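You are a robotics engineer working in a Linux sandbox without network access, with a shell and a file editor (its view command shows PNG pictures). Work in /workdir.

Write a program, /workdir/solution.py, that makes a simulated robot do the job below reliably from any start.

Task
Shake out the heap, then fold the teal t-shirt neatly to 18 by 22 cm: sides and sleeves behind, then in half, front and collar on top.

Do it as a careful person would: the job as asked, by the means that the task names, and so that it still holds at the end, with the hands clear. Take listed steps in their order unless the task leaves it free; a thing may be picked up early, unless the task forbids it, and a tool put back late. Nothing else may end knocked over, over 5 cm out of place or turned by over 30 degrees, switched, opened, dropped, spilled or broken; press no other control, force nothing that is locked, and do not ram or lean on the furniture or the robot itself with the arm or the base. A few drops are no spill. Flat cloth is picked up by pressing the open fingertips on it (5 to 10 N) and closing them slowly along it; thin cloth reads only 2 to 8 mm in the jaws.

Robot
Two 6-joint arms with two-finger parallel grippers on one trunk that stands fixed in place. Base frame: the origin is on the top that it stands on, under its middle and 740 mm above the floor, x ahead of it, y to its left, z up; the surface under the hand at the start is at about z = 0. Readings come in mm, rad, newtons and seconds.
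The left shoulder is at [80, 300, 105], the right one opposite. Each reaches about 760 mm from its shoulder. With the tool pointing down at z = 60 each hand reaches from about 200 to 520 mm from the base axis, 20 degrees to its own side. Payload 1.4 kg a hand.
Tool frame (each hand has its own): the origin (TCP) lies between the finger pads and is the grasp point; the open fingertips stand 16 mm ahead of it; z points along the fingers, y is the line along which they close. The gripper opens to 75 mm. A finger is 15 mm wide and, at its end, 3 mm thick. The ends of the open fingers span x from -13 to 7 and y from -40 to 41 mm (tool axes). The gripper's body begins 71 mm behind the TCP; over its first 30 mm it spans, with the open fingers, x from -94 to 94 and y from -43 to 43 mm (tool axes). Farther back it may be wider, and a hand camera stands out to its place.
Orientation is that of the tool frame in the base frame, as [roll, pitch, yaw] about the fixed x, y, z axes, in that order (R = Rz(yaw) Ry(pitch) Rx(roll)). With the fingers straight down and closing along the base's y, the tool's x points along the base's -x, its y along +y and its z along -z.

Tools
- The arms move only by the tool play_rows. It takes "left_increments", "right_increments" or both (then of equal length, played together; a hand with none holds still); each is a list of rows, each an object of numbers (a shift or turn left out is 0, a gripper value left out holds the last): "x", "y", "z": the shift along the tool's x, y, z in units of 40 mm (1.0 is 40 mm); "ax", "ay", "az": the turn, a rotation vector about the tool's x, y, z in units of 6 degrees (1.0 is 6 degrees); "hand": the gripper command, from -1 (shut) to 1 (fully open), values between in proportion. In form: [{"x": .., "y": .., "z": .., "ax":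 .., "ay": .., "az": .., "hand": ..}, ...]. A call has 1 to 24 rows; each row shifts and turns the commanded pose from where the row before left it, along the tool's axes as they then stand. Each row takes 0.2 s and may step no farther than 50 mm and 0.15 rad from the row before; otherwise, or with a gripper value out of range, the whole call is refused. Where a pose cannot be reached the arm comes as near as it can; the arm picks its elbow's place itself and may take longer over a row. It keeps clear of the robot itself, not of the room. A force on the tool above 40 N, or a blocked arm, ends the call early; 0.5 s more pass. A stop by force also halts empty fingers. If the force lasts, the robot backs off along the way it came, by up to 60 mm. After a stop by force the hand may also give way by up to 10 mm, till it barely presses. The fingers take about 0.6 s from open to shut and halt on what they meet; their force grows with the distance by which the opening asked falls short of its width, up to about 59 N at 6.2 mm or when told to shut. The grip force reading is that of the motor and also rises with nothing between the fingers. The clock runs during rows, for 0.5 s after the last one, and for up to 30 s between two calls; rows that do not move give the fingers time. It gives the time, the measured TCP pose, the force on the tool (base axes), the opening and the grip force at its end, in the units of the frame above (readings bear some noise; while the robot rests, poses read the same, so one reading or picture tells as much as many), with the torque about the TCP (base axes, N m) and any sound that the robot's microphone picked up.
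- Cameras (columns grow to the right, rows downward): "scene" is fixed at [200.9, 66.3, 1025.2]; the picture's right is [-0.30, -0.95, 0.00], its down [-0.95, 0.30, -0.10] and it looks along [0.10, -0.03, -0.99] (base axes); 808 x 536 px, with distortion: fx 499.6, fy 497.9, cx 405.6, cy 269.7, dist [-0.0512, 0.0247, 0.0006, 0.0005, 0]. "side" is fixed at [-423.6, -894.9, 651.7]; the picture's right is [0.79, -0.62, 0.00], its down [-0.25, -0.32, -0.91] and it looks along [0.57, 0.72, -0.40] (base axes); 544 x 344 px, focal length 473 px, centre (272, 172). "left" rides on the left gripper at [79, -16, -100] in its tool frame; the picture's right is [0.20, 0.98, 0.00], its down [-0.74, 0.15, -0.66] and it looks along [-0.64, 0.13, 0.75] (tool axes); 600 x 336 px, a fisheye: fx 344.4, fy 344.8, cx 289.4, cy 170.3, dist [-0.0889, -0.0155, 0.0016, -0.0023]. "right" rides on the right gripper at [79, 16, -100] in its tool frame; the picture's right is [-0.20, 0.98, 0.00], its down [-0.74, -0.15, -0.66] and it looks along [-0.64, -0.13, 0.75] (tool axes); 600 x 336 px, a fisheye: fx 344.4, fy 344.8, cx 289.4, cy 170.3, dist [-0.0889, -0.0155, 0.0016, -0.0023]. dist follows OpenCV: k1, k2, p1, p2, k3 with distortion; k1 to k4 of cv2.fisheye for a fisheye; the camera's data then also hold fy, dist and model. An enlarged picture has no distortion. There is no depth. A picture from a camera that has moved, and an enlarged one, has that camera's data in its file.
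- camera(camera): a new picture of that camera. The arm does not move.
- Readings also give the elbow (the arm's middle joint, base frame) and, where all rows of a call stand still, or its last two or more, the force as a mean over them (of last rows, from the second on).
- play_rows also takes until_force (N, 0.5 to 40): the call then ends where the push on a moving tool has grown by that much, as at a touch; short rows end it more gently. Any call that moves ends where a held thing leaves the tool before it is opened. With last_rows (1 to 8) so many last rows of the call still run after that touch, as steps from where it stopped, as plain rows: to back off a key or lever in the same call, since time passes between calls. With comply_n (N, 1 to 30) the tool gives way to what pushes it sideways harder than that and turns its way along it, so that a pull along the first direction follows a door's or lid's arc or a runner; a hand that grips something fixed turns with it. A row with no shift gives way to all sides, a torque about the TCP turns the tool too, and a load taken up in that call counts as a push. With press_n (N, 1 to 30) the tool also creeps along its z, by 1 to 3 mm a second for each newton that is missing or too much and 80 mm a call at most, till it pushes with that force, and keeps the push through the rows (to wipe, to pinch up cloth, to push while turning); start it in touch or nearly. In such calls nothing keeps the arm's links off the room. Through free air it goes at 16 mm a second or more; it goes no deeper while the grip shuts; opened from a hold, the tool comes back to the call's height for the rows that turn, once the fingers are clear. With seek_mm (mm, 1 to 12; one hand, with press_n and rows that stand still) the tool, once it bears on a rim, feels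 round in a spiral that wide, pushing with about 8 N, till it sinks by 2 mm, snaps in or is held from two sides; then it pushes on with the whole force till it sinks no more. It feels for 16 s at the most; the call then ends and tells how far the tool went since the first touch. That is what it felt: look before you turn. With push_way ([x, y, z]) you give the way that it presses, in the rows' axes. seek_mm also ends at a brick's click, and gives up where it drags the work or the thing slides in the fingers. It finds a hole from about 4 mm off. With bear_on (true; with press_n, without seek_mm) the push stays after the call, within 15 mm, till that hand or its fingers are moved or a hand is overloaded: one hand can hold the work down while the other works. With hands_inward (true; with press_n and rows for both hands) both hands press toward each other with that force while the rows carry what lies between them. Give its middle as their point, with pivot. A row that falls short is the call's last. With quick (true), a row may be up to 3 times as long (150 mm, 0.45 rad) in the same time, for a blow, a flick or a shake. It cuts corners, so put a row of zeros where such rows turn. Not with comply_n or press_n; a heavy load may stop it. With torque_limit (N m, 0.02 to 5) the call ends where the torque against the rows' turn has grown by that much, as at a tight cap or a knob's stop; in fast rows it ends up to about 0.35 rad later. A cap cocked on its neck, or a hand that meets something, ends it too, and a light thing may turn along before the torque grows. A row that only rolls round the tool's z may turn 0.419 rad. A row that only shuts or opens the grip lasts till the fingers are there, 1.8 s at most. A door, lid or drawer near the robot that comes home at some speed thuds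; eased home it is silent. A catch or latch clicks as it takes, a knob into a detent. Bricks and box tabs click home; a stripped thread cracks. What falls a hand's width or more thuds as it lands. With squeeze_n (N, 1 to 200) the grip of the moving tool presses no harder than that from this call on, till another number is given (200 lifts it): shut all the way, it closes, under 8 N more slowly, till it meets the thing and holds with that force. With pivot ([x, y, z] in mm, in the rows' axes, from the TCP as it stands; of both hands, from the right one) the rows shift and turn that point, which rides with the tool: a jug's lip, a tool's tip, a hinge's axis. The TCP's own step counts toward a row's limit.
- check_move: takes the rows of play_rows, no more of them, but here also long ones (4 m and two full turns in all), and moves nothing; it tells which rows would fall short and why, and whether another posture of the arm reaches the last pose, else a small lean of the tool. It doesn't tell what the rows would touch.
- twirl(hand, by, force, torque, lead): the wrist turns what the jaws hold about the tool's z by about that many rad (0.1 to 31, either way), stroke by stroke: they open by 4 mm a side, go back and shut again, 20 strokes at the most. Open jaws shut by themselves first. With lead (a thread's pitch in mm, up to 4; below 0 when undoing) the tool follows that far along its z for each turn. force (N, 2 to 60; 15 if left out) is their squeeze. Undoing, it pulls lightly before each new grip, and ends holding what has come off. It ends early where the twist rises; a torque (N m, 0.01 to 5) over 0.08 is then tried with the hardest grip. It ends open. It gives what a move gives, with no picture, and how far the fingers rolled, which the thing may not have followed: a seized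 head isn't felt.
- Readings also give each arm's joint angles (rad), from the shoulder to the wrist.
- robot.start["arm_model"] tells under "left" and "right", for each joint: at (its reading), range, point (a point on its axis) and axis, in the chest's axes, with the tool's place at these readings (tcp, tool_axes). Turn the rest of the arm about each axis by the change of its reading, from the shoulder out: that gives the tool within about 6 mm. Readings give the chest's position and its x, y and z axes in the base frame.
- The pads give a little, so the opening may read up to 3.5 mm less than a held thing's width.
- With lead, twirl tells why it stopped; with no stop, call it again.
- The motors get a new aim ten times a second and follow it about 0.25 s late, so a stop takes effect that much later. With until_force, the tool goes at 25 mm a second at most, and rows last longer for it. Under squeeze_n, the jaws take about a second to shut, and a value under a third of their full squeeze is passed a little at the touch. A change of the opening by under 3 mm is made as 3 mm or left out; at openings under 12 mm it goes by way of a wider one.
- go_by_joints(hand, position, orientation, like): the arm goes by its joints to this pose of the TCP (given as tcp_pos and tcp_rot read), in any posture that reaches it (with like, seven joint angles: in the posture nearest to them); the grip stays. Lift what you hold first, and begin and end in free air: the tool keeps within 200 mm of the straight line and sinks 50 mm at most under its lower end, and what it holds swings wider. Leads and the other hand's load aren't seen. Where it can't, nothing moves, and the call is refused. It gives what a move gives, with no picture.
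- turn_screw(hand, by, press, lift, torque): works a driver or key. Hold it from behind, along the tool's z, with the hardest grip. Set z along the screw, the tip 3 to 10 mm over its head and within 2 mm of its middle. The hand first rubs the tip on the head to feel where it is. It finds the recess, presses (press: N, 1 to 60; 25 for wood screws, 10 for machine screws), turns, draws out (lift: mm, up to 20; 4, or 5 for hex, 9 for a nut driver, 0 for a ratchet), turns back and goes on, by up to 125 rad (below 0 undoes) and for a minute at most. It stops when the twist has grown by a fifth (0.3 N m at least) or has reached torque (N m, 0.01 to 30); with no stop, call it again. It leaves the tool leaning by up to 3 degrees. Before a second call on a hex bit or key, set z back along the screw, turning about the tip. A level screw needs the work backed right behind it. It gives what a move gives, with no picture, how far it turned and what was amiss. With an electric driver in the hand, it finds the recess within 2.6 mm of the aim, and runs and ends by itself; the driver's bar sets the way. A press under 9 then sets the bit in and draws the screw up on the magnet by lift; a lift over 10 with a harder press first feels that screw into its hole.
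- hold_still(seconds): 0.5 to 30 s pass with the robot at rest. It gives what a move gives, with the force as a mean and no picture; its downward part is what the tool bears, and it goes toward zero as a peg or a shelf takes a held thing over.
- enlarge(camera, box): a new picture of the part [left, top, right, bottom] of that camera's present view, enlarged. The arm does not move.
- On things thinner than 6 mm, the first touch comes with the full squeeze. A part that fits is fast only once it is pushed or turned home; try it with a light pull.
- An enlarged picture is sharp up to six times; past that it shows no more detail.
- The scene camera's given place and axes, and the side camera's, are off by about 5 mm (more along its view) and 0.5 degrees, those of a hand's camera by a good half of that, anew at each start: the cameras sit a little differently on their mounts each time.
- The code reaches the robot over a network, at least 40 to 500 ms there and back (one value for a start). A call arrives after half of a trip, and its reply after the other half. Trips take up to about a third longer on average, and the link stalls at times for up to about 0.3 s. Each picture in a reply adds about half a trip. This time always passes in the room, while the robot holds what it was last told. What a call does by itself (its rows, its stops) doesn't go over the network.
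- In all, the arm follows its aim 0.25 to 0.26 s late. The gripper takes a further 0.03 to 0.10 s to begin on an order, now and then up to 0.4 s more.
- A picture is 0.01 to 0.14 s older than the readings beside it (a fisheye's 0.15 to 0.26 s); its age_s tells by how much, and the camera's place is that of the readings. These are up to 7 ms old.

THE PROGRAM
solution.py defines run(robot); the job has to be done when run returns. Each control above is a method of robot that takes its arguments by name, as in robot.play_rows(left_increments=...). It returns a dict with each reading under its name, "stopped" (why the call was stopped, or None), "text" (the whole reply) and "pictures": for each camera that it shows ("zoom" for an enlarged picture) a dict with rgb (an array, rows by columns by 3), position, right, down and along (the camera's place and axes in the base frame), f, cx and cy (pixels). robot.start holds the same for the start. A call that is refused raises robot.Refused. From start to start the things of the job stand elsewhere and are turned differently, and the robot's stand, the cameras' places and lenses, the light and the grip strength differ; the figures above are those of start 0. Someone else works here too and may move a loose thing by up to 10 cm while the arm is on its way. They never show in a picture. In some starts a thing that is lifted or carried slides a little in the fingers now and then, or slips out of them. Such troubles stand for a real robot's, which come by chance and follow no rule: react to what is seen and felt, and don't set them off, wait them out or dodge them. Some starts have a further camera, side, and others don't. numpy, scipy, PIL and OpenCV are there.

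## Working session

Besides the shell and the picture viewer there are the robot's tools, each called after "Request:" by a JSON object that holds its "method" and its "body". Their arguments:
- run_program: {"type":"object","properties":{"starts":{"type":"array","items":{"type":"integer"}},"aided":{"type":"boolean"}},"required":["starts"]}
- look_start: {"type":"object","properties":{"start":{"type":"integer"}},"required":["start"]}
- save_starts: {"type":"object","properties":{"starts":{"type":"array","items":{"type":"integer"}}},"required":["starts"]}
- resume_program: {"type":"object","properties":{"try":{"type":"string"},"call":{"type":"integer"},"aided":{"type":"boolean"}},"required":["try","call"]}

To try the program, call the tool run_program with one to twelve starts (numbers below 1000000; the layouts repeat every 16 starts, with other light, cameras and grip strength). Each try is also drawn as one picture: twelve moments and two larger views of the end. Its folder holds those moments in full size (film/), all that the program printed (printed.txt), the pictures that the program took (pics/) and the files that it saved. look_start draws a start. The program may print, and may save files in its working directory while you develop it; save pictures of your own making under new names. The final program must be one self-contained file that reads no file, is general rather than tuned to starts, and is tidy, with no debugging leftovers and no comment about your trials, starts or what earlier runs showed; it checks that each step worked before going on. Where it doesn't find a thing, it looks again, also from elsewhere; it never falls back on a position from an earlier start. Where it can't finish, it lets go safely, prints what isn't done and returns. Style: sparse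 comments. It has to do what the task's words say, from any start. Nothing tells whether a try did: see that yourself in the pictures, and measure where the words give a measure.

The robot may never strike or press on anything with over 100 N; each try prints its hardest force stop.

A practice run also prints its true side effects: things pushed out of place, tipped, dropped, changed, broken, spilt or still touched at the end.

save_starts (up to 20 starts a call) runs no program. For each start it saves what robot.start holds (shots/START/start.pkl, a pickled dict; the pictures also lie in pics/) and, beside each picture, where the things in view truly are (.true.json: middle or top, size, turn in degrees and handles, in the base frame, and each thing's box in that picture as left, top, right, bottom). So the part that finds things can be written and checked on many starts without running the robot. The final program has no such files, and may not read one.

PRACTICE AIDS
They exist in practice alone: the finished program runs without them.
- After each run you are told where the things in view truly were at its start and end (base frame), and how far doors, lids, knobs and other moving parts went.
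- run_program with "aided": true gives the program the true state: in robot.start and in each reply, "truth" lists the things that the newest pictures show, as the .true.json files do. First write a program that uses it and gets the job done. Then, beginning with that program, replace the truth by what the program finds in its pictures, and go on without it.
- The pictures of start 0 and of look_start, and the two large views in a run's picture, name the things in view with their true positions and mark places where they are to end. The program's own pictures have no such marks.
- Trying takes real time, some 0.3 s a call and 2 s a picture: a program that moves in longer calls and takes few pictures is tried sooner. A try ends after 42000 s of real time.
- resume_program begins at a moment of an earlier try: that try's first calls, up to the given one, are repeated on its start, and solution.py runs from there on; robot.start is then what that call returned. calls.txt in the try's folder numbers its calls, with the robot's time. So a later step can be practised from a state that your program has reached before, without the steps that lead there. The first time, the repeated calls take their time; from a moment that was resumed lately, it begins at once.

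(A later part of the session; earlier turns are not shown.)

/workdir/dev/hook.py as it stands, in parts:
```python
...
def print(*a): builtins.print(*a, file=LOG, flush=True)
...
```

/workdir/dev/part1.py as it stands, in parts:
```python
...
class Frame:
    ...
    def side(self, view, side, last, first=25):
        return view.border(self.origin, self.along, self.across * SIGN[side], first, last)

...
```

View /workdir/dev/m.png

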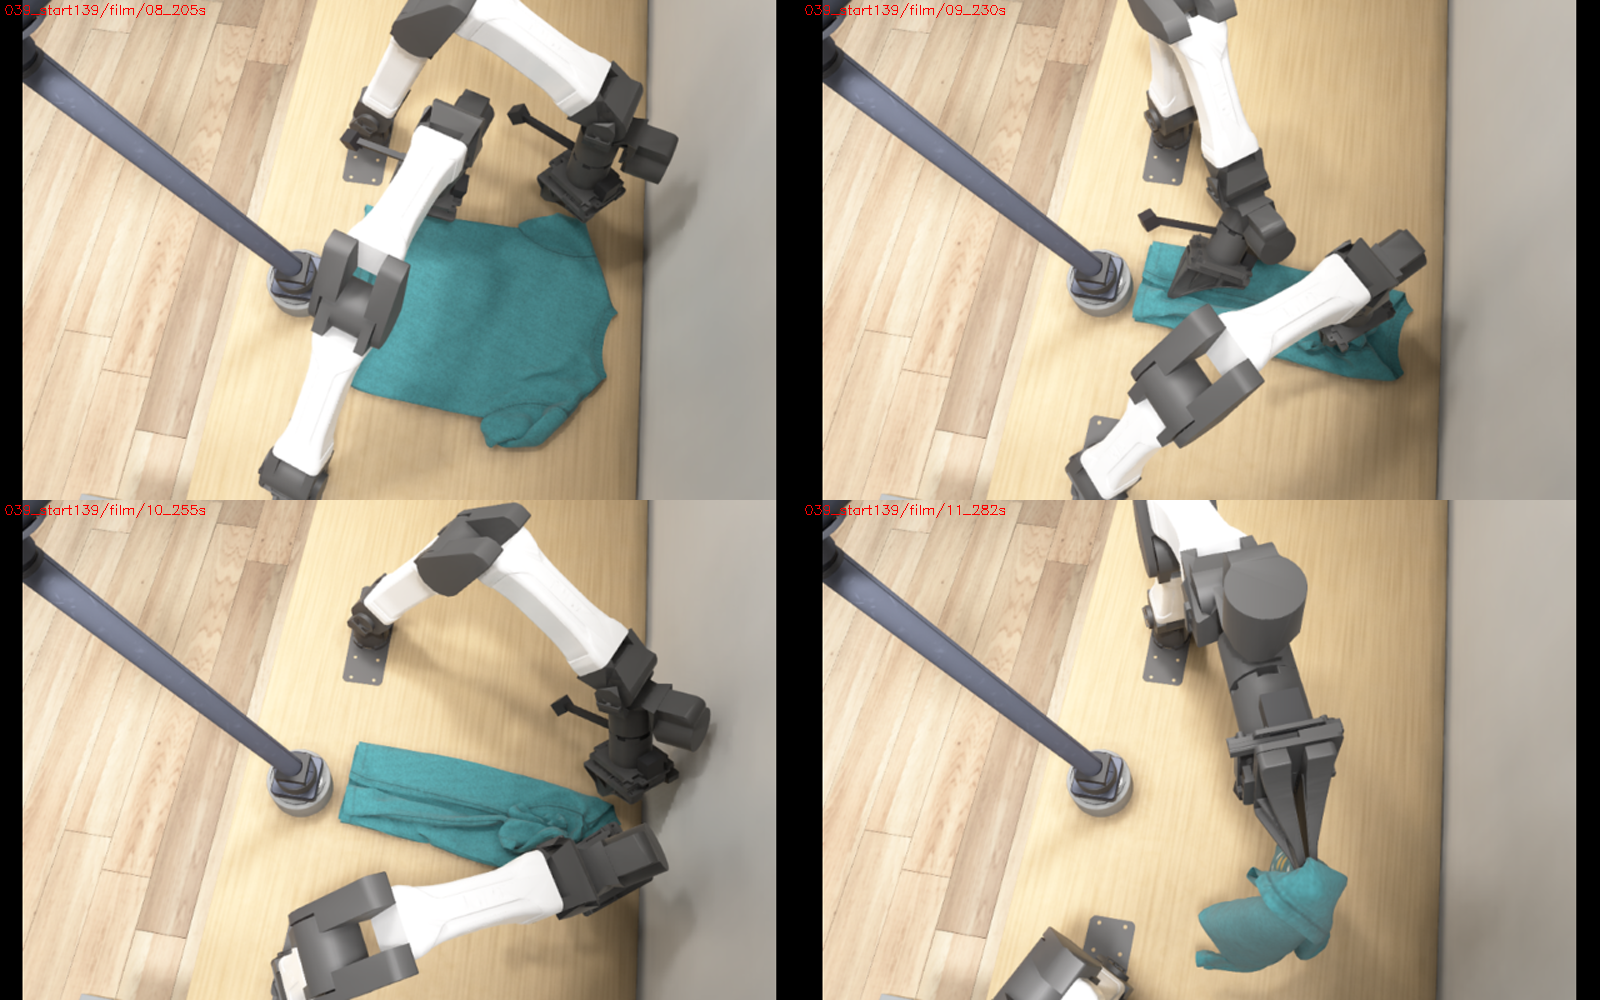

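```bash
cd /workdir; grep -A1 "leant" runs/029_start28/log.txt runs/030_start27/log.txt runs/039_start194/log.txt | cut -c1-230; grep -A14 "^#90 " runs/039_start210/log.txt | cut -c1-220; python3 - <<'EOF'
import re,glob,numpy as np
num=lambda s:np.array([float(x) for x in re.findall(r'-?\d+\.?\d*',s)])
for d in sorted(glob.glob('/workdir/runs/03[29]_*')):
    L=open(d+'/log.txt').read().split('\n')
    for i,l in enumerate(L):
        if 'held crease' in l:
            sf=[x for x in L[:i] if 'sidefold' in x][-1]; side=re.findall(r"'(\w+)'",sf)[0]
            m=re.match(r'\s*held crease (.*) from (.*) opp (.*) line (\[.*?\]) draw (\w+)',l)
            out,s=num(m[1]),num(m[2]); o=num(m[3]); sl=o[len(o)//2:]
            nxt=[x for x in L[i:] if 'side '+side in x]
            n=num(nxt[0]) if nxt else np.zeros(12)
            other=[x for x in L[i:i+12] if 'side left' in x]
            w=(n[:12]+num(other[0])[:12]) if side=='right' and other and len(num(other[0]))>=12 and len(n)>=12 else None
            print(d[-3:],side[0],num(sf)[1:].astype(int),'line',m[4],m[5][0],'held',out[s<90].astype(int),out[(s>130)&(s<215)].astype(int),'slid',np.median(sl) if len(sl) else None,'| after',n[[0,1,2,5,7,9,11]].astype(int) if w is None else ('W',w[[0,1,2,5,7,9,11]].astype(int)))
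EOF
```

```text
runs/029_start28/log.txt:   ! ['the right forearm leant on something, up to 26 N']
runs/029_start28/log.txt-#46 [119.8|2600] lay_by_hem l [326 104 490] e[ -4 -15   0] F[-1 -1 -3] o4.8 f51 t0 | r [ 320 -117  494] e[-10   2   4] F[ 1  1 -2] o3.8 f18 t1
--
runs/029_start28/log.txt:   ! ['left hand out of reach, approached as far as the arm can: row 22 (row 22: the arm would meet the other arm; short by 13.0 mm and 0.0 rad)', 'the right forearm leant on something, up to 4 N']
runs/029_start28/log.txt-#47 [125.1|2765] lay_by_hem l [151 106  40] e[0 0 0] F[ 2 -2  1] o4.7 f51 t-2 | r [134 -95  36] e[ 0 24  6] F[0 1 0] o3.8 f17 t3
--
runs/030_start27/log.txt:   ! ['the left forearm leant on something, up to 19 N']
runs/030_start27/log.txt-#143 [256.5|8027] fold_in_half l [484  56  25] e[-17   3   7] F[-4  2 -1] o2.3 f57 t-2 | r [485 -49  21] e[-1  1  3] F[-4 -2  0] o2.3 f57 t-0
--
runs/030_start27/log.txt:   ! ['the left forearm leant on something, up to 20 N']
runs/030_start27/log.txt-#165 [260.8|8190] give_up_hold l [490  50  26] e[ 2 -2  8] F[ 3 -1  1] o2.1 f57 t-0 | r [485 -49  21] e[-1  1  3] F[-3 -1  0] o2.3 f56 t-0
--
runs/030_start27/log.txt:   ! ['the left forearm leant on something, up to 16 N', 'stopped in row 9 (left hand): the arm was blocked; the commanded pose is now the measured one']
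runs/030_start27/log.txt-#172 [277.4|8544] take_tail l [487  43 132] e[0 0 0] F[ 2 -2  1] o3.5 f19 t13
--
runs/030_start27/log.txt:   ! ['the left forearm leant on something, up to 5 N']
runs/030_start27/log.txt-#174 [283.6|8719] take_tail l [ 261 -197  545] e[1 3 5] F[-1  1 -1] o3.5 f19 t0
--
runs/039_start194/log.txt:   ! ['the right forearm leant on something, up to 6 N']
runs/039_start194/log.txt-#60 [105.4|3367] grasp l [366 177   4] e[ 1  1 11] F[0 3 6] o1.5 f59 t1 | r [115 158   7] e[ 8 13 19] F[-1 -5  1] o0.0 f45 t-0
runs/039_start194/log.txt:   ! ['the right forearm leant on something, up to 5 N']
runs/039_start194/log.txt-#61 [107.0|3415] grasp l [368 176   9] e[ 2 -1  6] F[0 0 1] o1.5 f59 t1 | r [104 140   7] e[-3  0 14] F[2 4 6] o35.9 f0 t1
#90 [140.3|3890] grasp l [294  43  27] e[-1  0  5] F[0 0 0] o35.8 f0 t-0 | r [308 -70  57] e[0 0 0] F[-1  0  0] o36.0 f0 t-0
setback: a move fell short
    ? arms apart (-11, 'row', 2, 'balls', 5, 5)
   ! ['left hand out of reach, approached as far as the arm can: row 3 (row 3: the arm would meet the other arm; short by 23.0 mm and 0.0 rad)']
#91 [141.8|3918] let_go l [289  52  78] e[0 0 0] F[ 1 -1 -2] o59.8 f0 t0 | r [309 -72  99] e[  0  -2 -11] F[ 1 -2 -1] o59.9 f0 t-1
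setback: a move fell short
    ? arms apart (-11, 'row', 1, 'balls', 5, 5)
   ! ['left hand out of reach, approached as far as the arm can: row 2 (row 2: the arm would meet the other arm; short by 22.0 mm and 0.0 rad)']
#92 [142.8|3921] let_go l [287  54  85] e[0 0 0] F[ 0  0 -2] o59.8 f0 t0 | r [308 -71  99] e[  0  -2 -11] F[ 0 -1 -1] o59.9 f0 t-1
    ? arms apart (-4, 'row', 0, 'balls', 5, 5)
#93 [143.7|3923] give_up_hold l [287  54  85] e[0 0 0] F[-1  1 -1] o59.6 f0 t0 | r [308 -71 100] e[  0  -2 -10] F[ 1 -2 -2] o59.8 f0 t-1
    ? arms apart (-10, 'row', 1, 'balls', 5, 5)
   ! ['left hand out of reach, approached as far as the arm can: row 2 (row 2: the arm would meet the other arm; short by 25.0 mm and 0.0 rad)']
#94 [144.7|3925] let_go l [287  54  85] e[0 0 0] F[-2  1 -2] o59.6 f0 t0 | r [308 -71 100] e[  0  -1 -10] F[ 2 -2 -1] o59.8 f0 t-1
    ? arms apart (-4, 'row', 0, 'balls', 5, 5)
128 l [299 193  14  45 141  41] line [86, 86] F held [88 89 88] [89 88 87] slid 7.5 | after [77 78 79 80 81 81 80]
128 r [305 188  30  45 140  52] line [92, 93] F held [87 87 88] [92 95] slid 2.0 | after ('W', array([168, 169, 170, 176, 177, 179, 179]))
129 l [309 167  41  45 138  44] line [86, 86] F held [88 91 91] [92 91 90 89] slid 9.0 | after [83 85 86 86 85 83 82]
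129 r [310 177  37  45 136  45] line [89, 86] F held [86 86 85] [85 87 91] slid 15.0 | after ('W', array([164, 164, 163, 164, 168, 170, 170]))
131 l [307 176  31  45 139  43] line [86, 86] F held [95 95 97] [96 94 93] slid 10.0 | after [83 84 86 85 83 81 82]
131 r [310 168  49  45 141  42] line [91, 87] F held [90 90 90] [94 95 96] slid 6.5 | after ('W', array([169, 172, 172, 177, 177, 176, 179]))
132 l [305 185  22  45 138  44] line [86, 86] F held [85 86 86] [86 86 85] slid 5.0 | after [81 81 81 82 81 80 80]
132 r [309 171  50  45 139  50] line [92, 90] F held [79 81 82] [85 84] slid 5.0 | after ('W', array([159, 159, 161, 162, 162, 162, 162]))
133 l [302 161  47  45 133  45] line [86, 86] F held [72 70 67] [68 69 70] slid 1.0 | after [72 71 69 69 70 70 71]
133 r [308 178  49  45 135  47] line [96, 96] F held [75] [] slid 6.0 | after ('W', array([155, 155, 153, 152, 156, 160, 162]))
134 l [306 181  26  45 138  44] line [86, 86] F held [84 84 85] [83 83] slid 6.0 | after [79 79 79 79 78 78 77]
134 r [310 181  46  45 136  48] line [96, 92] F held [88 86 81] [89 91 94] slid 6.0 | after ('W', array([162, 161, 157, 168, 174, 178, 180]))
135 l [306 216 -11  45 137  45] line [86, 86] F held [86 86 87] [87 87 88] slid 8.5 | after [76 77 79 81 79 80 80]
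135 r [311 175  43  45 136  49] line [91, 95] F held [87 85 83] [82 85 86 87] slid 31.0 | after ('W', array([158, 159, 161, 162, 163, 165, 165]))
136 l [305 163  45  45 135  47] line [86, 86] F held [91 93 95] [] slid 3.0 | after [87 89 91 94 94 92 90]
136 r [309 184  11  45 133  35] line [80, 79] F held [73 71 73] [] slid 8.0 | after ('W', array([170, 173, 163, 169, 171, 169, 166]))
137 l [301 152  57  45 139  43] line [86, 86] F held [80 81 81] [80 80 79 77] slid 5.0 | after [75 74 75 74 74 72 71]
137 r [306 191  36  45 136  48] line [96, 96] F held [100  99 101] [105 106 107] slid 5.0 | after ('W', array([165, 164, 171, 176, 180, 178, 176]))
137 l [301 164  44  45 131  43] line [86, 86] F held [76 77 79] [80 80 80 80] slid 2.0 | after [75 75 78 80 80 77 75]
137 r [304 165  57  45 126  39] line [92, 94] F held [100 109  95] [ 99 101 101] slid 8.0 | after ('W', array([161, 176, 164, 173, 176, 173, 169]))
138 l [297 183  24  45 135  47] line [86, 86] F held [78 80 81] [80 79 81] slid 4.0 | after [76 78 80 77 77 79 76]
138 r [305 172  44  45 127  39] line [90, 93] F held [89 87 84] [81 82 83] slid 6.0 | after ('W', array([156, 157, 157, 154, 157, 161, 161]))
139 l [302 185  22  45 135  47] line [86, 86] T held [97 95 96] [98 98 96] slid 4.0 | after [91 90 90 92 90 85 85]
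139 r [303 173  37  45 136  35] line [87, 81] F held [59 59 47] [15  4] slid 10.5 | after ('W', array([137, 140, 142, 148, 152, 152, 154]))
140 l [291 172  36  45 139  42] line [86, 86] F held [89 79 80] [80 80 79] slid 1.0 | after [89 88 90 78 77 77 77]
140 r [299 170  46  45 136  48] line [90, 93] F held [84 83 83] [84 85 87] slid 3.0 | after ('W', array([179, 185, 181, 164, 164, 163, 164]))
142 l [305 202   3  45 140  42] line [86, 86] F held [96 96 95] [95 95] slid 15.0 | after [74 75 76 78 80 81 81]
142 r [311 168  48  45 138  50] line [90, 96] F held [79 78 78] [84 86 86] slid 5.5 | after ('W', array([150, 150, 153, 163, 165, 164, 165]))
143 l [305 173  35  45 136  46] line [86, 86] F held [86 86 88] [92 93 93] slid 2.0 | after [80 81 83 88 89 88 86]
143 r [307 165  42  45 138  47] line [86, 87] F held [89 89 90] [88 93 94] slid 2.0 | after ('W', array([171, 173, 176, 181, 181, 177, 175]))
144 l [306 195  12  45 140  42] line [86, 86] F held [92 91 91] [87 87 85] slid 10.0 | after [76 77 78 76 75 73 72]
144 r [310 172  44  45 139  52] line [90, 94] F held [87 86 86] [87] slid 15.5 | after ('W', array([157, 158, 159, 158, 156, 154, 155]))
147 l [302 178  30  45 140  42] line [86, 86] F held [87 85 85] [84 83 83 82] slid 6.0 | after [79 78 77 78 78 78 79]
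147 r [311 179  36  45 138  50] line [90, 93] F held [94 93 93] [91 89 87] slid 8.0 | after ('W', array([161, 160, 161, 161, 159, 156, 156]))
149 l [300 165  43  45 134  46] line [86, 86] F held [69 70 71] [74 77 79] slid 6.0 | after [64 64 65 71 75 76 75]
149 l [305 165  43  45 138  43] line [86, 86] F held [94 94 93] [93 93 92] slid 5.0 | after [90 90 90 89 88 83 80]
149 r [306 184  31  45 137  35] line [90, 81] F held [84 83 82] [] slid 10.0 | after ('W', array([161, 162, 161, 167, 167, 164, 163]))
194 l [299 158  30  45 140  42] line [76, 86] F held [60 59 58] [57 57] slid 6.0 | after [60 60 60 59 59 63 77]
210 l [297 156  31  45 141  41] line [76, 86] F held [60 60 60] [63 64] slid -1.0 | after [69 69 68 68 69 69 77]
210 r [271 196  -1  45 140  52] line [80, 96] F held [89 86 85] [84] slid 8.0 | after ('W', array([157, 158, 158, 156, 159, 159, 171]))
```

```bash
cd /workdir && wc -l dev/part1.py dev/part2.py && sed -n 1,360p dev/part1.py
```

```text
  680 dev/part1.py
  409 dev/part2.py
 1089 total
"""Shake out a heaped t-shirt and fold it to 18 by 22 cm, front and collar on top.

Lengths are in mm in the base frame. Poses are those of the fingertips.
"""
import re
from collections import namedtuple
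from contextlib import suppress

import cv2
import numpy as np
from scipy.spatial.transform import Rotation
from scipy.stats import theilslopes

FOLDED_WIDTH, FOLDED_LENGTH = 180.0, 220.0
STRIP_WIDTH = FOLDED_WIDTH - 8  # the two halves never lie quite flush
SHIRT_LENGTH = 2 * FOLDED_LENGTH - 12
LAST_BEGINNING, LAST_SHAKE = 450.0, 620.0  # seconds on the clock

SIDES = ("left", "right")
SIGN = {"left": 1.0, "right": -1.0}
OTHER = {"left": "right", "right": "left"}
UP = np.array([0.0, 0.0, 1.0])

Pose = namedtuple("Pose", "tip axes gap", defaults=[None])


class Setback(Exception):
    """A step did not work out; the job goes on from what is then seen and felt."""


def unit(vector):
    return np.asarray(vector, float) / max(np.linalg.norm(vector), 1e-9)


def angle(vector):
    return np.arctan2(vector[1], vector[0])


def heading(turn):
    return np.array([np.cos(turn), np.sin(turn)])


def spin(vector):
    return cv2.Rodrigues(np.asarray(vector, float))[0]


def turn_between(axes, other):
    return Rotation.from_matrix(axes.T @ other).as_rotvec()


def at(xy, z):
    return np.array([xy[0], xy[1], z], float)


def swing(start, end, low, rows):
    """Places and heights of a pinch that turns cloth over; it rises steeply, or the cloth would only slide."""
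    high = max(0.45 * (start - end), 64)
    turned = (np.pi - np.arcsin(low / high)) * np.arange(1, rows + 1) / rows
    return np.c_[start + (end - start) * (1 - np.cos(turned)) / (1 - np.cos(turned[-1])), high * np.sin(turned)]


def straight(places, values, least=-np.inf, most=np.inf):
    """A line through the credible values, despite strays; level if they lie close together."""
    credible = (values > least) & (values < most)
    places, values = places[credible], values[credible]
    if len(places) < 5:
        return np.poly1d([0.0])
    slope = theilslopes(values, places)[0] if np.ptp(places) > 80 else 0.0
    return np.poly1d([slope, np.median(values - slope * places)])


# ---------------------------------------------------------------- arm geometry

UPPER_ARM, FOREARM, WRIST, ELBOW_BEND = 264.0, 252.3, 74.0, 0.2403
POST_FOOT = 50.0  # radius of the camera post's foot, at the origin
TCP_TO_TIP = np.array([-3.0, 0.0, 16.0])
TIP_TO_WRIST = np.array([-41.0, 0.0, -182.3])
# Balls round fingertips, fingers, rail, motor and camera, then wrist motor, wrist, elbow and links.
HAND_BALLS = np.array([[0, 0, -12], [-27, 0, -51], [-59, 0, -100], [-41, 0, -156], [82, 0, -116]], float)
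RADII = np.array([25, 34, 42, 33, 26, 36, 38, 48] + [36] * 3 + [48] * 3, float)


def shoulder(side):
    return np.array([60.0, 300.0 * SIGN[side], 105.0])


def azimuth(side, point):
    return angle(np.asarray(point)[:2] - shoulder(side)[:2])


def radius(side, point):
    return np.hypot(*(point - shoulder(side))[:2])


def tool_axes(toward, tilt):
    """Fingers tilted from straight down toward a heading; they close level, across it."""
    return spin(UP * toward) @ spin([0.0, np.pi - tilt, 0.0])


def mirrored_axes(side, toward, tilt, roll):
    """Tool axes from degrees as they are for the left hand; the right hand gets their mirror image."""
    toward, tilt, roll = np.radians([toward * SIGN[side], tilt, roll * SIGN[side]])
    return tool_axes(toward, tilt) @ spin(UP * roll)


def posture(side, tip, axes):
    """How far the joints are from their ends, and the centres of the arm's balls."""
    wrist, root, fingers = tip + axes @ TIP_TO_WRIST, shoulder(side), axes[:, 2]
    q1 = azimuth(side, wrist)
    out, across = at(heading(q1), 0), at(heading(q1 + np.pi / 2), 0)
    pitch = (np.arctan2(fingers @ out, fingers[2]) + 0.4 * np.pi) % (2 * np.pi) - 0.4 * np.pi
    link = out * np.sin(pitch) + UP * np.cos(pitch)
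    inner = out * np.cos(pitch) - UP * np.sin(pitch)
    joint = wrist - WRIST * link
    ahead, above = (joint - root) @ out - 20, joint[2] - root[2]
    reach = np.hypot(ahead, above)
    bend = np.arccos(np.clip((reach**2 - UPPER_ARM**2 - FOREARM**2) / (2 * UPPER_ARM * FOREARM), -1, 1))
    q2 = np.arctan2(ahead, above) - np.arctan2(FOREARM * np.sin(bend), UPPER_ARM + FOREARM * np.cos(bend))
    q3 = bend + ELBOW_BEND
    q5 = np.arcsin(np.clip(fingers @ across, -1, 1))
    q6 = np.arctan2(axes[:, 0] @ np.cross(fingers, inner), axes[:, 0] @ inner)
    slack = min((UPPER_ARM + FOREARM - reach) / 150, q2 + 1.536, 2.059 - q2, 3.054 - q3,
                1.536 - abs(pitch - q2 - q3), 1.536 - abs(q5), 2.059 - abs(q6), 2.0 - abs(q1),
                ((wrist - root) @ out - 25) / 150)
    elbow = root + 20 * out + UPPER_ARM * (out * np.sin(q2) + UP * np.cos(q2))
    links = [elbow + np.outer([0.25, 0.5, 0.75], end - elbow) for end in (joint, root + 20 * out)]
    return slack, np.vstack([HAND_BALLS @ axes.T + tip, wrist - 72 * inner, joint, elbow, *links]), q6


def room(side, tip, axes, wall):
    """Least leeway to joint ends, wall, table, camera post and arm base (rad, or 100 mm)."""
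    slack, balls, _ = posture(side, tip, axes)
    x, y, z = balls[:8].T
    gaps = [wall - (balls[1:, 0] + RADII[1:]).max(), wall - tip[0] - 8,
            (balls[2:, 2] - RADII[2:]).min() + 8,
            (np.hypot(x + np.maximum(z - 100, 0) / 2, y) - RADII[:8] - np.interp(z, [60, 90], [POST_FOOT, 32])).min(),
            (np.hypot(*(balls - shoulder(side))[:8, :2].T) - RADII[:8])[z < 170].min(initial=999) - 65,
            radius(side, tip) - 125]
    return min(slack, min(gaps) / 100)


def between(balls, others):
    return (np.linalg.norm(balls[:, None] - others, axis=2) - RADII[:, None] - RADII).min()


def leant(side, tip, axes, wall, need):
    """The axes, leant in the arm's plane as little as gives the leeway needed."""
    hinge = at(heading(azimuth(side, tip) - np.pi / 2), 0)
    best, most = axes, -np.inf
    for lean in sorted(np.arange(-0.8, 2.2, 0.04), key=abs):
        tried = spin(hinge * lean) @ axes
        leeway = room(side, tip, tried, wall)
        if leeway >= need:
            return tried
        if leeway > most + 0.004:
            best, most = tried, leeway
    return best


def pinch_axes(side, xy, closing, wall, other_arm):
    """Best axes for a pinch that closes along about this heading, or None if out of reach."""
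    tip, best, least = at(xy, 0), None, np.inf
    for off in np.linspace(-0.5, 0.5, 5):
        for toward in (closing + off - np.pi / 2, closing + off + np.pi / 2):
            for tilt in np.radians([0, 7, 14, 21, 28, 34, -7, -14, -21, -28]):
                axes = tool_axes(toward, tilt)
                _, balls, roll = posture(side, tip, axes)
                cost = abs(tilt) + 0.15 * abs(roll) + 1.5 * abs(off)
                if cost > least:
                    continue
                leeway = min(room(side, tip, axes, wall), posture(side, tip + 40 * UP, axes)[0],
                             between(balls, other_arm) / 200)
                cost += 20 * max(0.0, 0.12 - leeway)
                if leeway > 0.02 and cost < least:
                    best, least = axes, cost
    return best


# ---------------------------------------------------------------- moving

class Arms:
    """Plays way points as rows and keeps track of the commanded poses."""

    def __init__(self, robot, wall):
        self.robot, self.state, self.wall = robot, robot.start, wall
        self.aim = {side: self.pose(side) for side in SIDES}
        self.unsure = set()  # hands whose aim is known only roughly since a move was cut short

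    def pose(self, side):
        axes = Rotation.from_euler("xyz", self.state[side + "_tcp_rot"]).as_matrix()
        return Pose(np.array(self.state[side + "_tcp_pos"]) + axes @ TCP_TO_TIP, axes)

    def tip(self, side):
        return self.pose(side).tip

    def lag(self, side):
        return self.aim[side].tip - self.tip(side)

    def swivel_lag(self, side):
        """The part of the lag that comes from friction in the first joint; it lasts through a descent."""
        across = at(heading(azimuth(side, self.tip(side)) + np.pi / 2), 0)
        return across * np.clip(self.lag(side) @ across, -14, 14)

    def balls(self, side):
        return posture(side, *self.pose(side)[:2])[1]

    def holds(self, side, least=0.3):
        return least < self.state[side + "_opening"] < 20

    def free(self, side, tip, gap=None, tilt=0.0):
        """A pose with the fingers in the arm's plane, as near to this tilt as it can hold them there."""
        tip = np.array(tip, float)
        return Pose(tip, leant(side, tip, tool_axes(azimuth(side, tip), tilt), self.wall, 0.1), gap)

    def like(self, side, tip, axes=None, gap=None):
        """A pose with the given or present axes, leant only if the place calls for it."""
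        tip = np.array(tip, float)
        return Pose(tip, leant(side, tip, self.aim[side].axes if axes is None else axes, self.wall - 8, 0.02), gap)

    def parked(self, side, gap=None):
        return self.free(side, [290, 410 * SIGN[side], 165], gap)

    def pair(self, x, half_span, z, **pace):
        return dict({side: self.free(side, [x, half_span * SIGN[side], z]) for side in SIDES}, **pace)

    def path(self, steps):
        """Poses row by row, round the arm's base. A step holds a pose per side, and "rows" or "pace" in mm a row."""
        sides = [side for side in SIDES if any(side in step for step in steps)]
        poses = {side: [self.aim[side]] for side in sides}
        for step in steps:
            legs, rows = {}, 1
            for side in sides:
                start = poses[side][-1]._replace(gap=None)
                end = step.get(side, start)
                # Turns are taken relative to the arm's plane, so the wrist never goes the long way round.
                first, last = (spin(-UP * azimuth(side, pose.tip)) @ pose.axes for pose in (start, end))
                legs[side] = start, end, first, turn_between(first, last)
                turn = max(np.linalg.norm(legs[side][3]), np.linalg.norm(turn_between(start.axes, end.axes)))
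                rows = max(rows, np.linalg.norm(end.tip - start.tip) / step.get("pace", 70), turn / 0.24)
            rows = step.get("rows") or int(np.ceil(rows))
            for side, (start, end, first, turn) in legs.items():
                nearest = min(175, radius(side, start.tip), radius(side, end.tip))
                for share in np.arange(1, rows) / rows:
                    tip = start.tip + (end.tip - start.tip) * share
                    tip += max(0, nearest - radius(side, tip)) * at(heading(azimuth(side, tip)), 0)
                    axes = spin(UP * azimuth(side, tip)) @ first @ spin(turn * share)
                    poses[side].append(self.like(side, tip, axes, end.gap) if side in step else start)
                poses[side].append(end)
        return {side: row_poses[1:] for side, row_poses in poses.items()}

    @staticmethod
    def row(start, end, longest=148.0, widest=0.44):
        """A row from one pose toward another, the pose it ends in, and whether it needs haste."""
        turn = turn_between(start.axes, end.axes)
        turn *= min(1, widest / (np.linalg.norm(turn) + 1e-9))
        axes, tcp = start.axes @ spin(turn), start.tip - start.axes @ TCP_TO_TIP
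        shift = start.axes.T @ (end.tip - axes @ TCP_TO_TIP - tcp)
        shift *= min(1, longest / (np.linalg.norm(shift) + 1e-9))
        row = dict(zip(("x", "y", "z", "ax", "ay", "az"), np.r_[shift / 40, np.degrees(turn) / 6].tolist()))
        if end.gap is not None:
            row["hand"] = end.gap / 37.5 - 1
        quick = np.linalg.norm(shift) > 49.5 or np.linalg.norm(turn) > 0.148
        return row, Pose(tcp + start.axes @ shift + axes @ TCP_TO_TIP, axes), bool(quick)

    def reaches(self, *steps):
        """Asks the robot whether it can go through the steps."""
        rows = {}
        for side, poses in self.path(steps).items():
            poses = [self.aim[side]] + poses[::-(len(poses) // 24 + 1)][::-1]
            rows[side + "_increments"] = [self.row(*leg, 999, 9)[0] for leg in zip(poses, poses[1:])]
        return "fall short" not in self.robot.check_move(**rows)["text"]

    def move(self, *steps, holding=()):
        """Go through the steps; raises Setback if stopped, short of the end, or empty-handed."""
        path = self.path(steps)
        for first in range(0, len(next(iter(path.values()))), 24):
            rows, quick, before = {side + "_increments": [] for side in path}, False, dict(self.aim)
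            for side, poses in path.items():
                for pose in poses[first:first + 24]:
                    row, self.aim[side], long = self.row(self.aim[side], pose)
                    rows[side + "_increments"].append(row)
                    quick |= long
            try:
                self.state = self.robot.play_rows(quick=quick, **rows)
            except self.robot.Refused as refusal:
                self.aim = before
                raise Setback(f"a move was refused: {refusal}")
            if self.state["stopped"]:
                self.aim.update({side: self.pose(side) for side in path})
                self.unsure.update(path)
                raise Setback(f"a move ended early: {self.state['stopped']}")
            short = dict(re.findall(r"(left|right) hand out of reach\D*(\d+)", self.state["text"]))
            if short:
                self.unsure.update(path)
                last = first + min(map(int, short.values())) - 1
                for side, poses in path.items():
                    self.aim[side] = self.pose(side) if side in short else poses[last]._replace(gap=None)
                if any(np.linalg.norm(self.aim[side].tip - poses[-1].tip) > 25 for side, poses in path.items()):
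                    raise Setback("a move fell short")
        for side in holding:
            if not self.holds(side):
                raise Setback(f"the {side} hand holds no cloth")

    def reset_aim(self, sides):
        """Gives parked hands whose aim is unsure a known one."""
        for side in self.unsure.intersection(sides):
            tip, axes, _ = self.parked(side)
            with suppress(self.robot.Refused):
                self.state = self.robot.go_by_joints(
                    hand=side, position=(tip - axes @ TCP_TO_TIP).tolist(), like=list(self.state[side + "_joint angles"]),
                    orientation=Rotation.from_matrix(axes).as_euler("xyz").tolist())
                self.aim[side] = Pose(tip, axes)
                self.unsure.remove(side)


# ---------------------------------------------------------------- seeing

CORNER = np.array([-40.0, -520.0])  # place of the top view's first pixel; a pixel is 1 mm
VIEW_SHAPE = (700, 1040)
CLOTH_HEIGHT = 5.0


def disc(size):
    return cv2.getStructuringElement(cv2.MORPH_ELLIPSE, (2 * size + 1, 2 * size + 1))


def teal_in(image):
    red, green, _ = cv2.split(cv2.GaussianBlur(np.float32(image), (0, 0), 1.0))
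    return np.uint8((green - red) / (green + red + 20) > 0.13)


def project(picture, points):
    rays = (points - picture["position"]) @ np.array([picture["right"], picture["down"], picture["along"]]).T
    x, y = rays[..., 0] / rays[..., 2], rays[..., 1] / rays[..., 2]
    k1, k2, p1, p2, k3 = picture.get("dist", np.zeros(5))
    r2 = x * x + y * y
    gain = 1 + r2 * (k1 + r2 * (k2 + r2 * k3))
    x, y = x * gain + 2 * p1 * x * y + p2 * (r2 + 2 * x * x), y * gain + p1 * (r2 + 2 * y * y) + 2 * p2 * x * y
    return np.dstack([picture["cx"] + picture["f"] * x,
                      picture["cy"] + picture.get("fy", picture["f"]) * y]).astype(np.float32)


class Overhead:
    """Turns the scene camera's pictures into top views, set right by the arms' base plates."""

    def __init__(self, picture):
        self.eye = np.array(picture["position"])
        self.set_up(picture, 0, 1)
        grey = self.top_view(picture).mean(axis=2, dtype=np.float32)
        plates = [found for found in (self.find_plate(grey, SIGN[side]) for side in SIDES) if found]
        if plates:
            (true, seen), (true_2, seen_2) = plates[0], plates[-1]
            scale = (seen - seen_2) / (true - true_2) if len(plates) == 2 else 1
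            self.set_up(picture, seen - true * scale, scale)
        self.table_edge = self.find_edge(self.top_view(picture))

    def set_up(self, picture, shift, scale):
        x, y = np.indices(VIEW_SHAPE) + CORNER[:, None, None]
        seen = (x + 1j * y) * scale + shift
        self.lookup = project(picture, np.dstack([seen.real, seen.imag, np.full(VIEW_SHAPE, CLOTH_HEIGHT)]))
```

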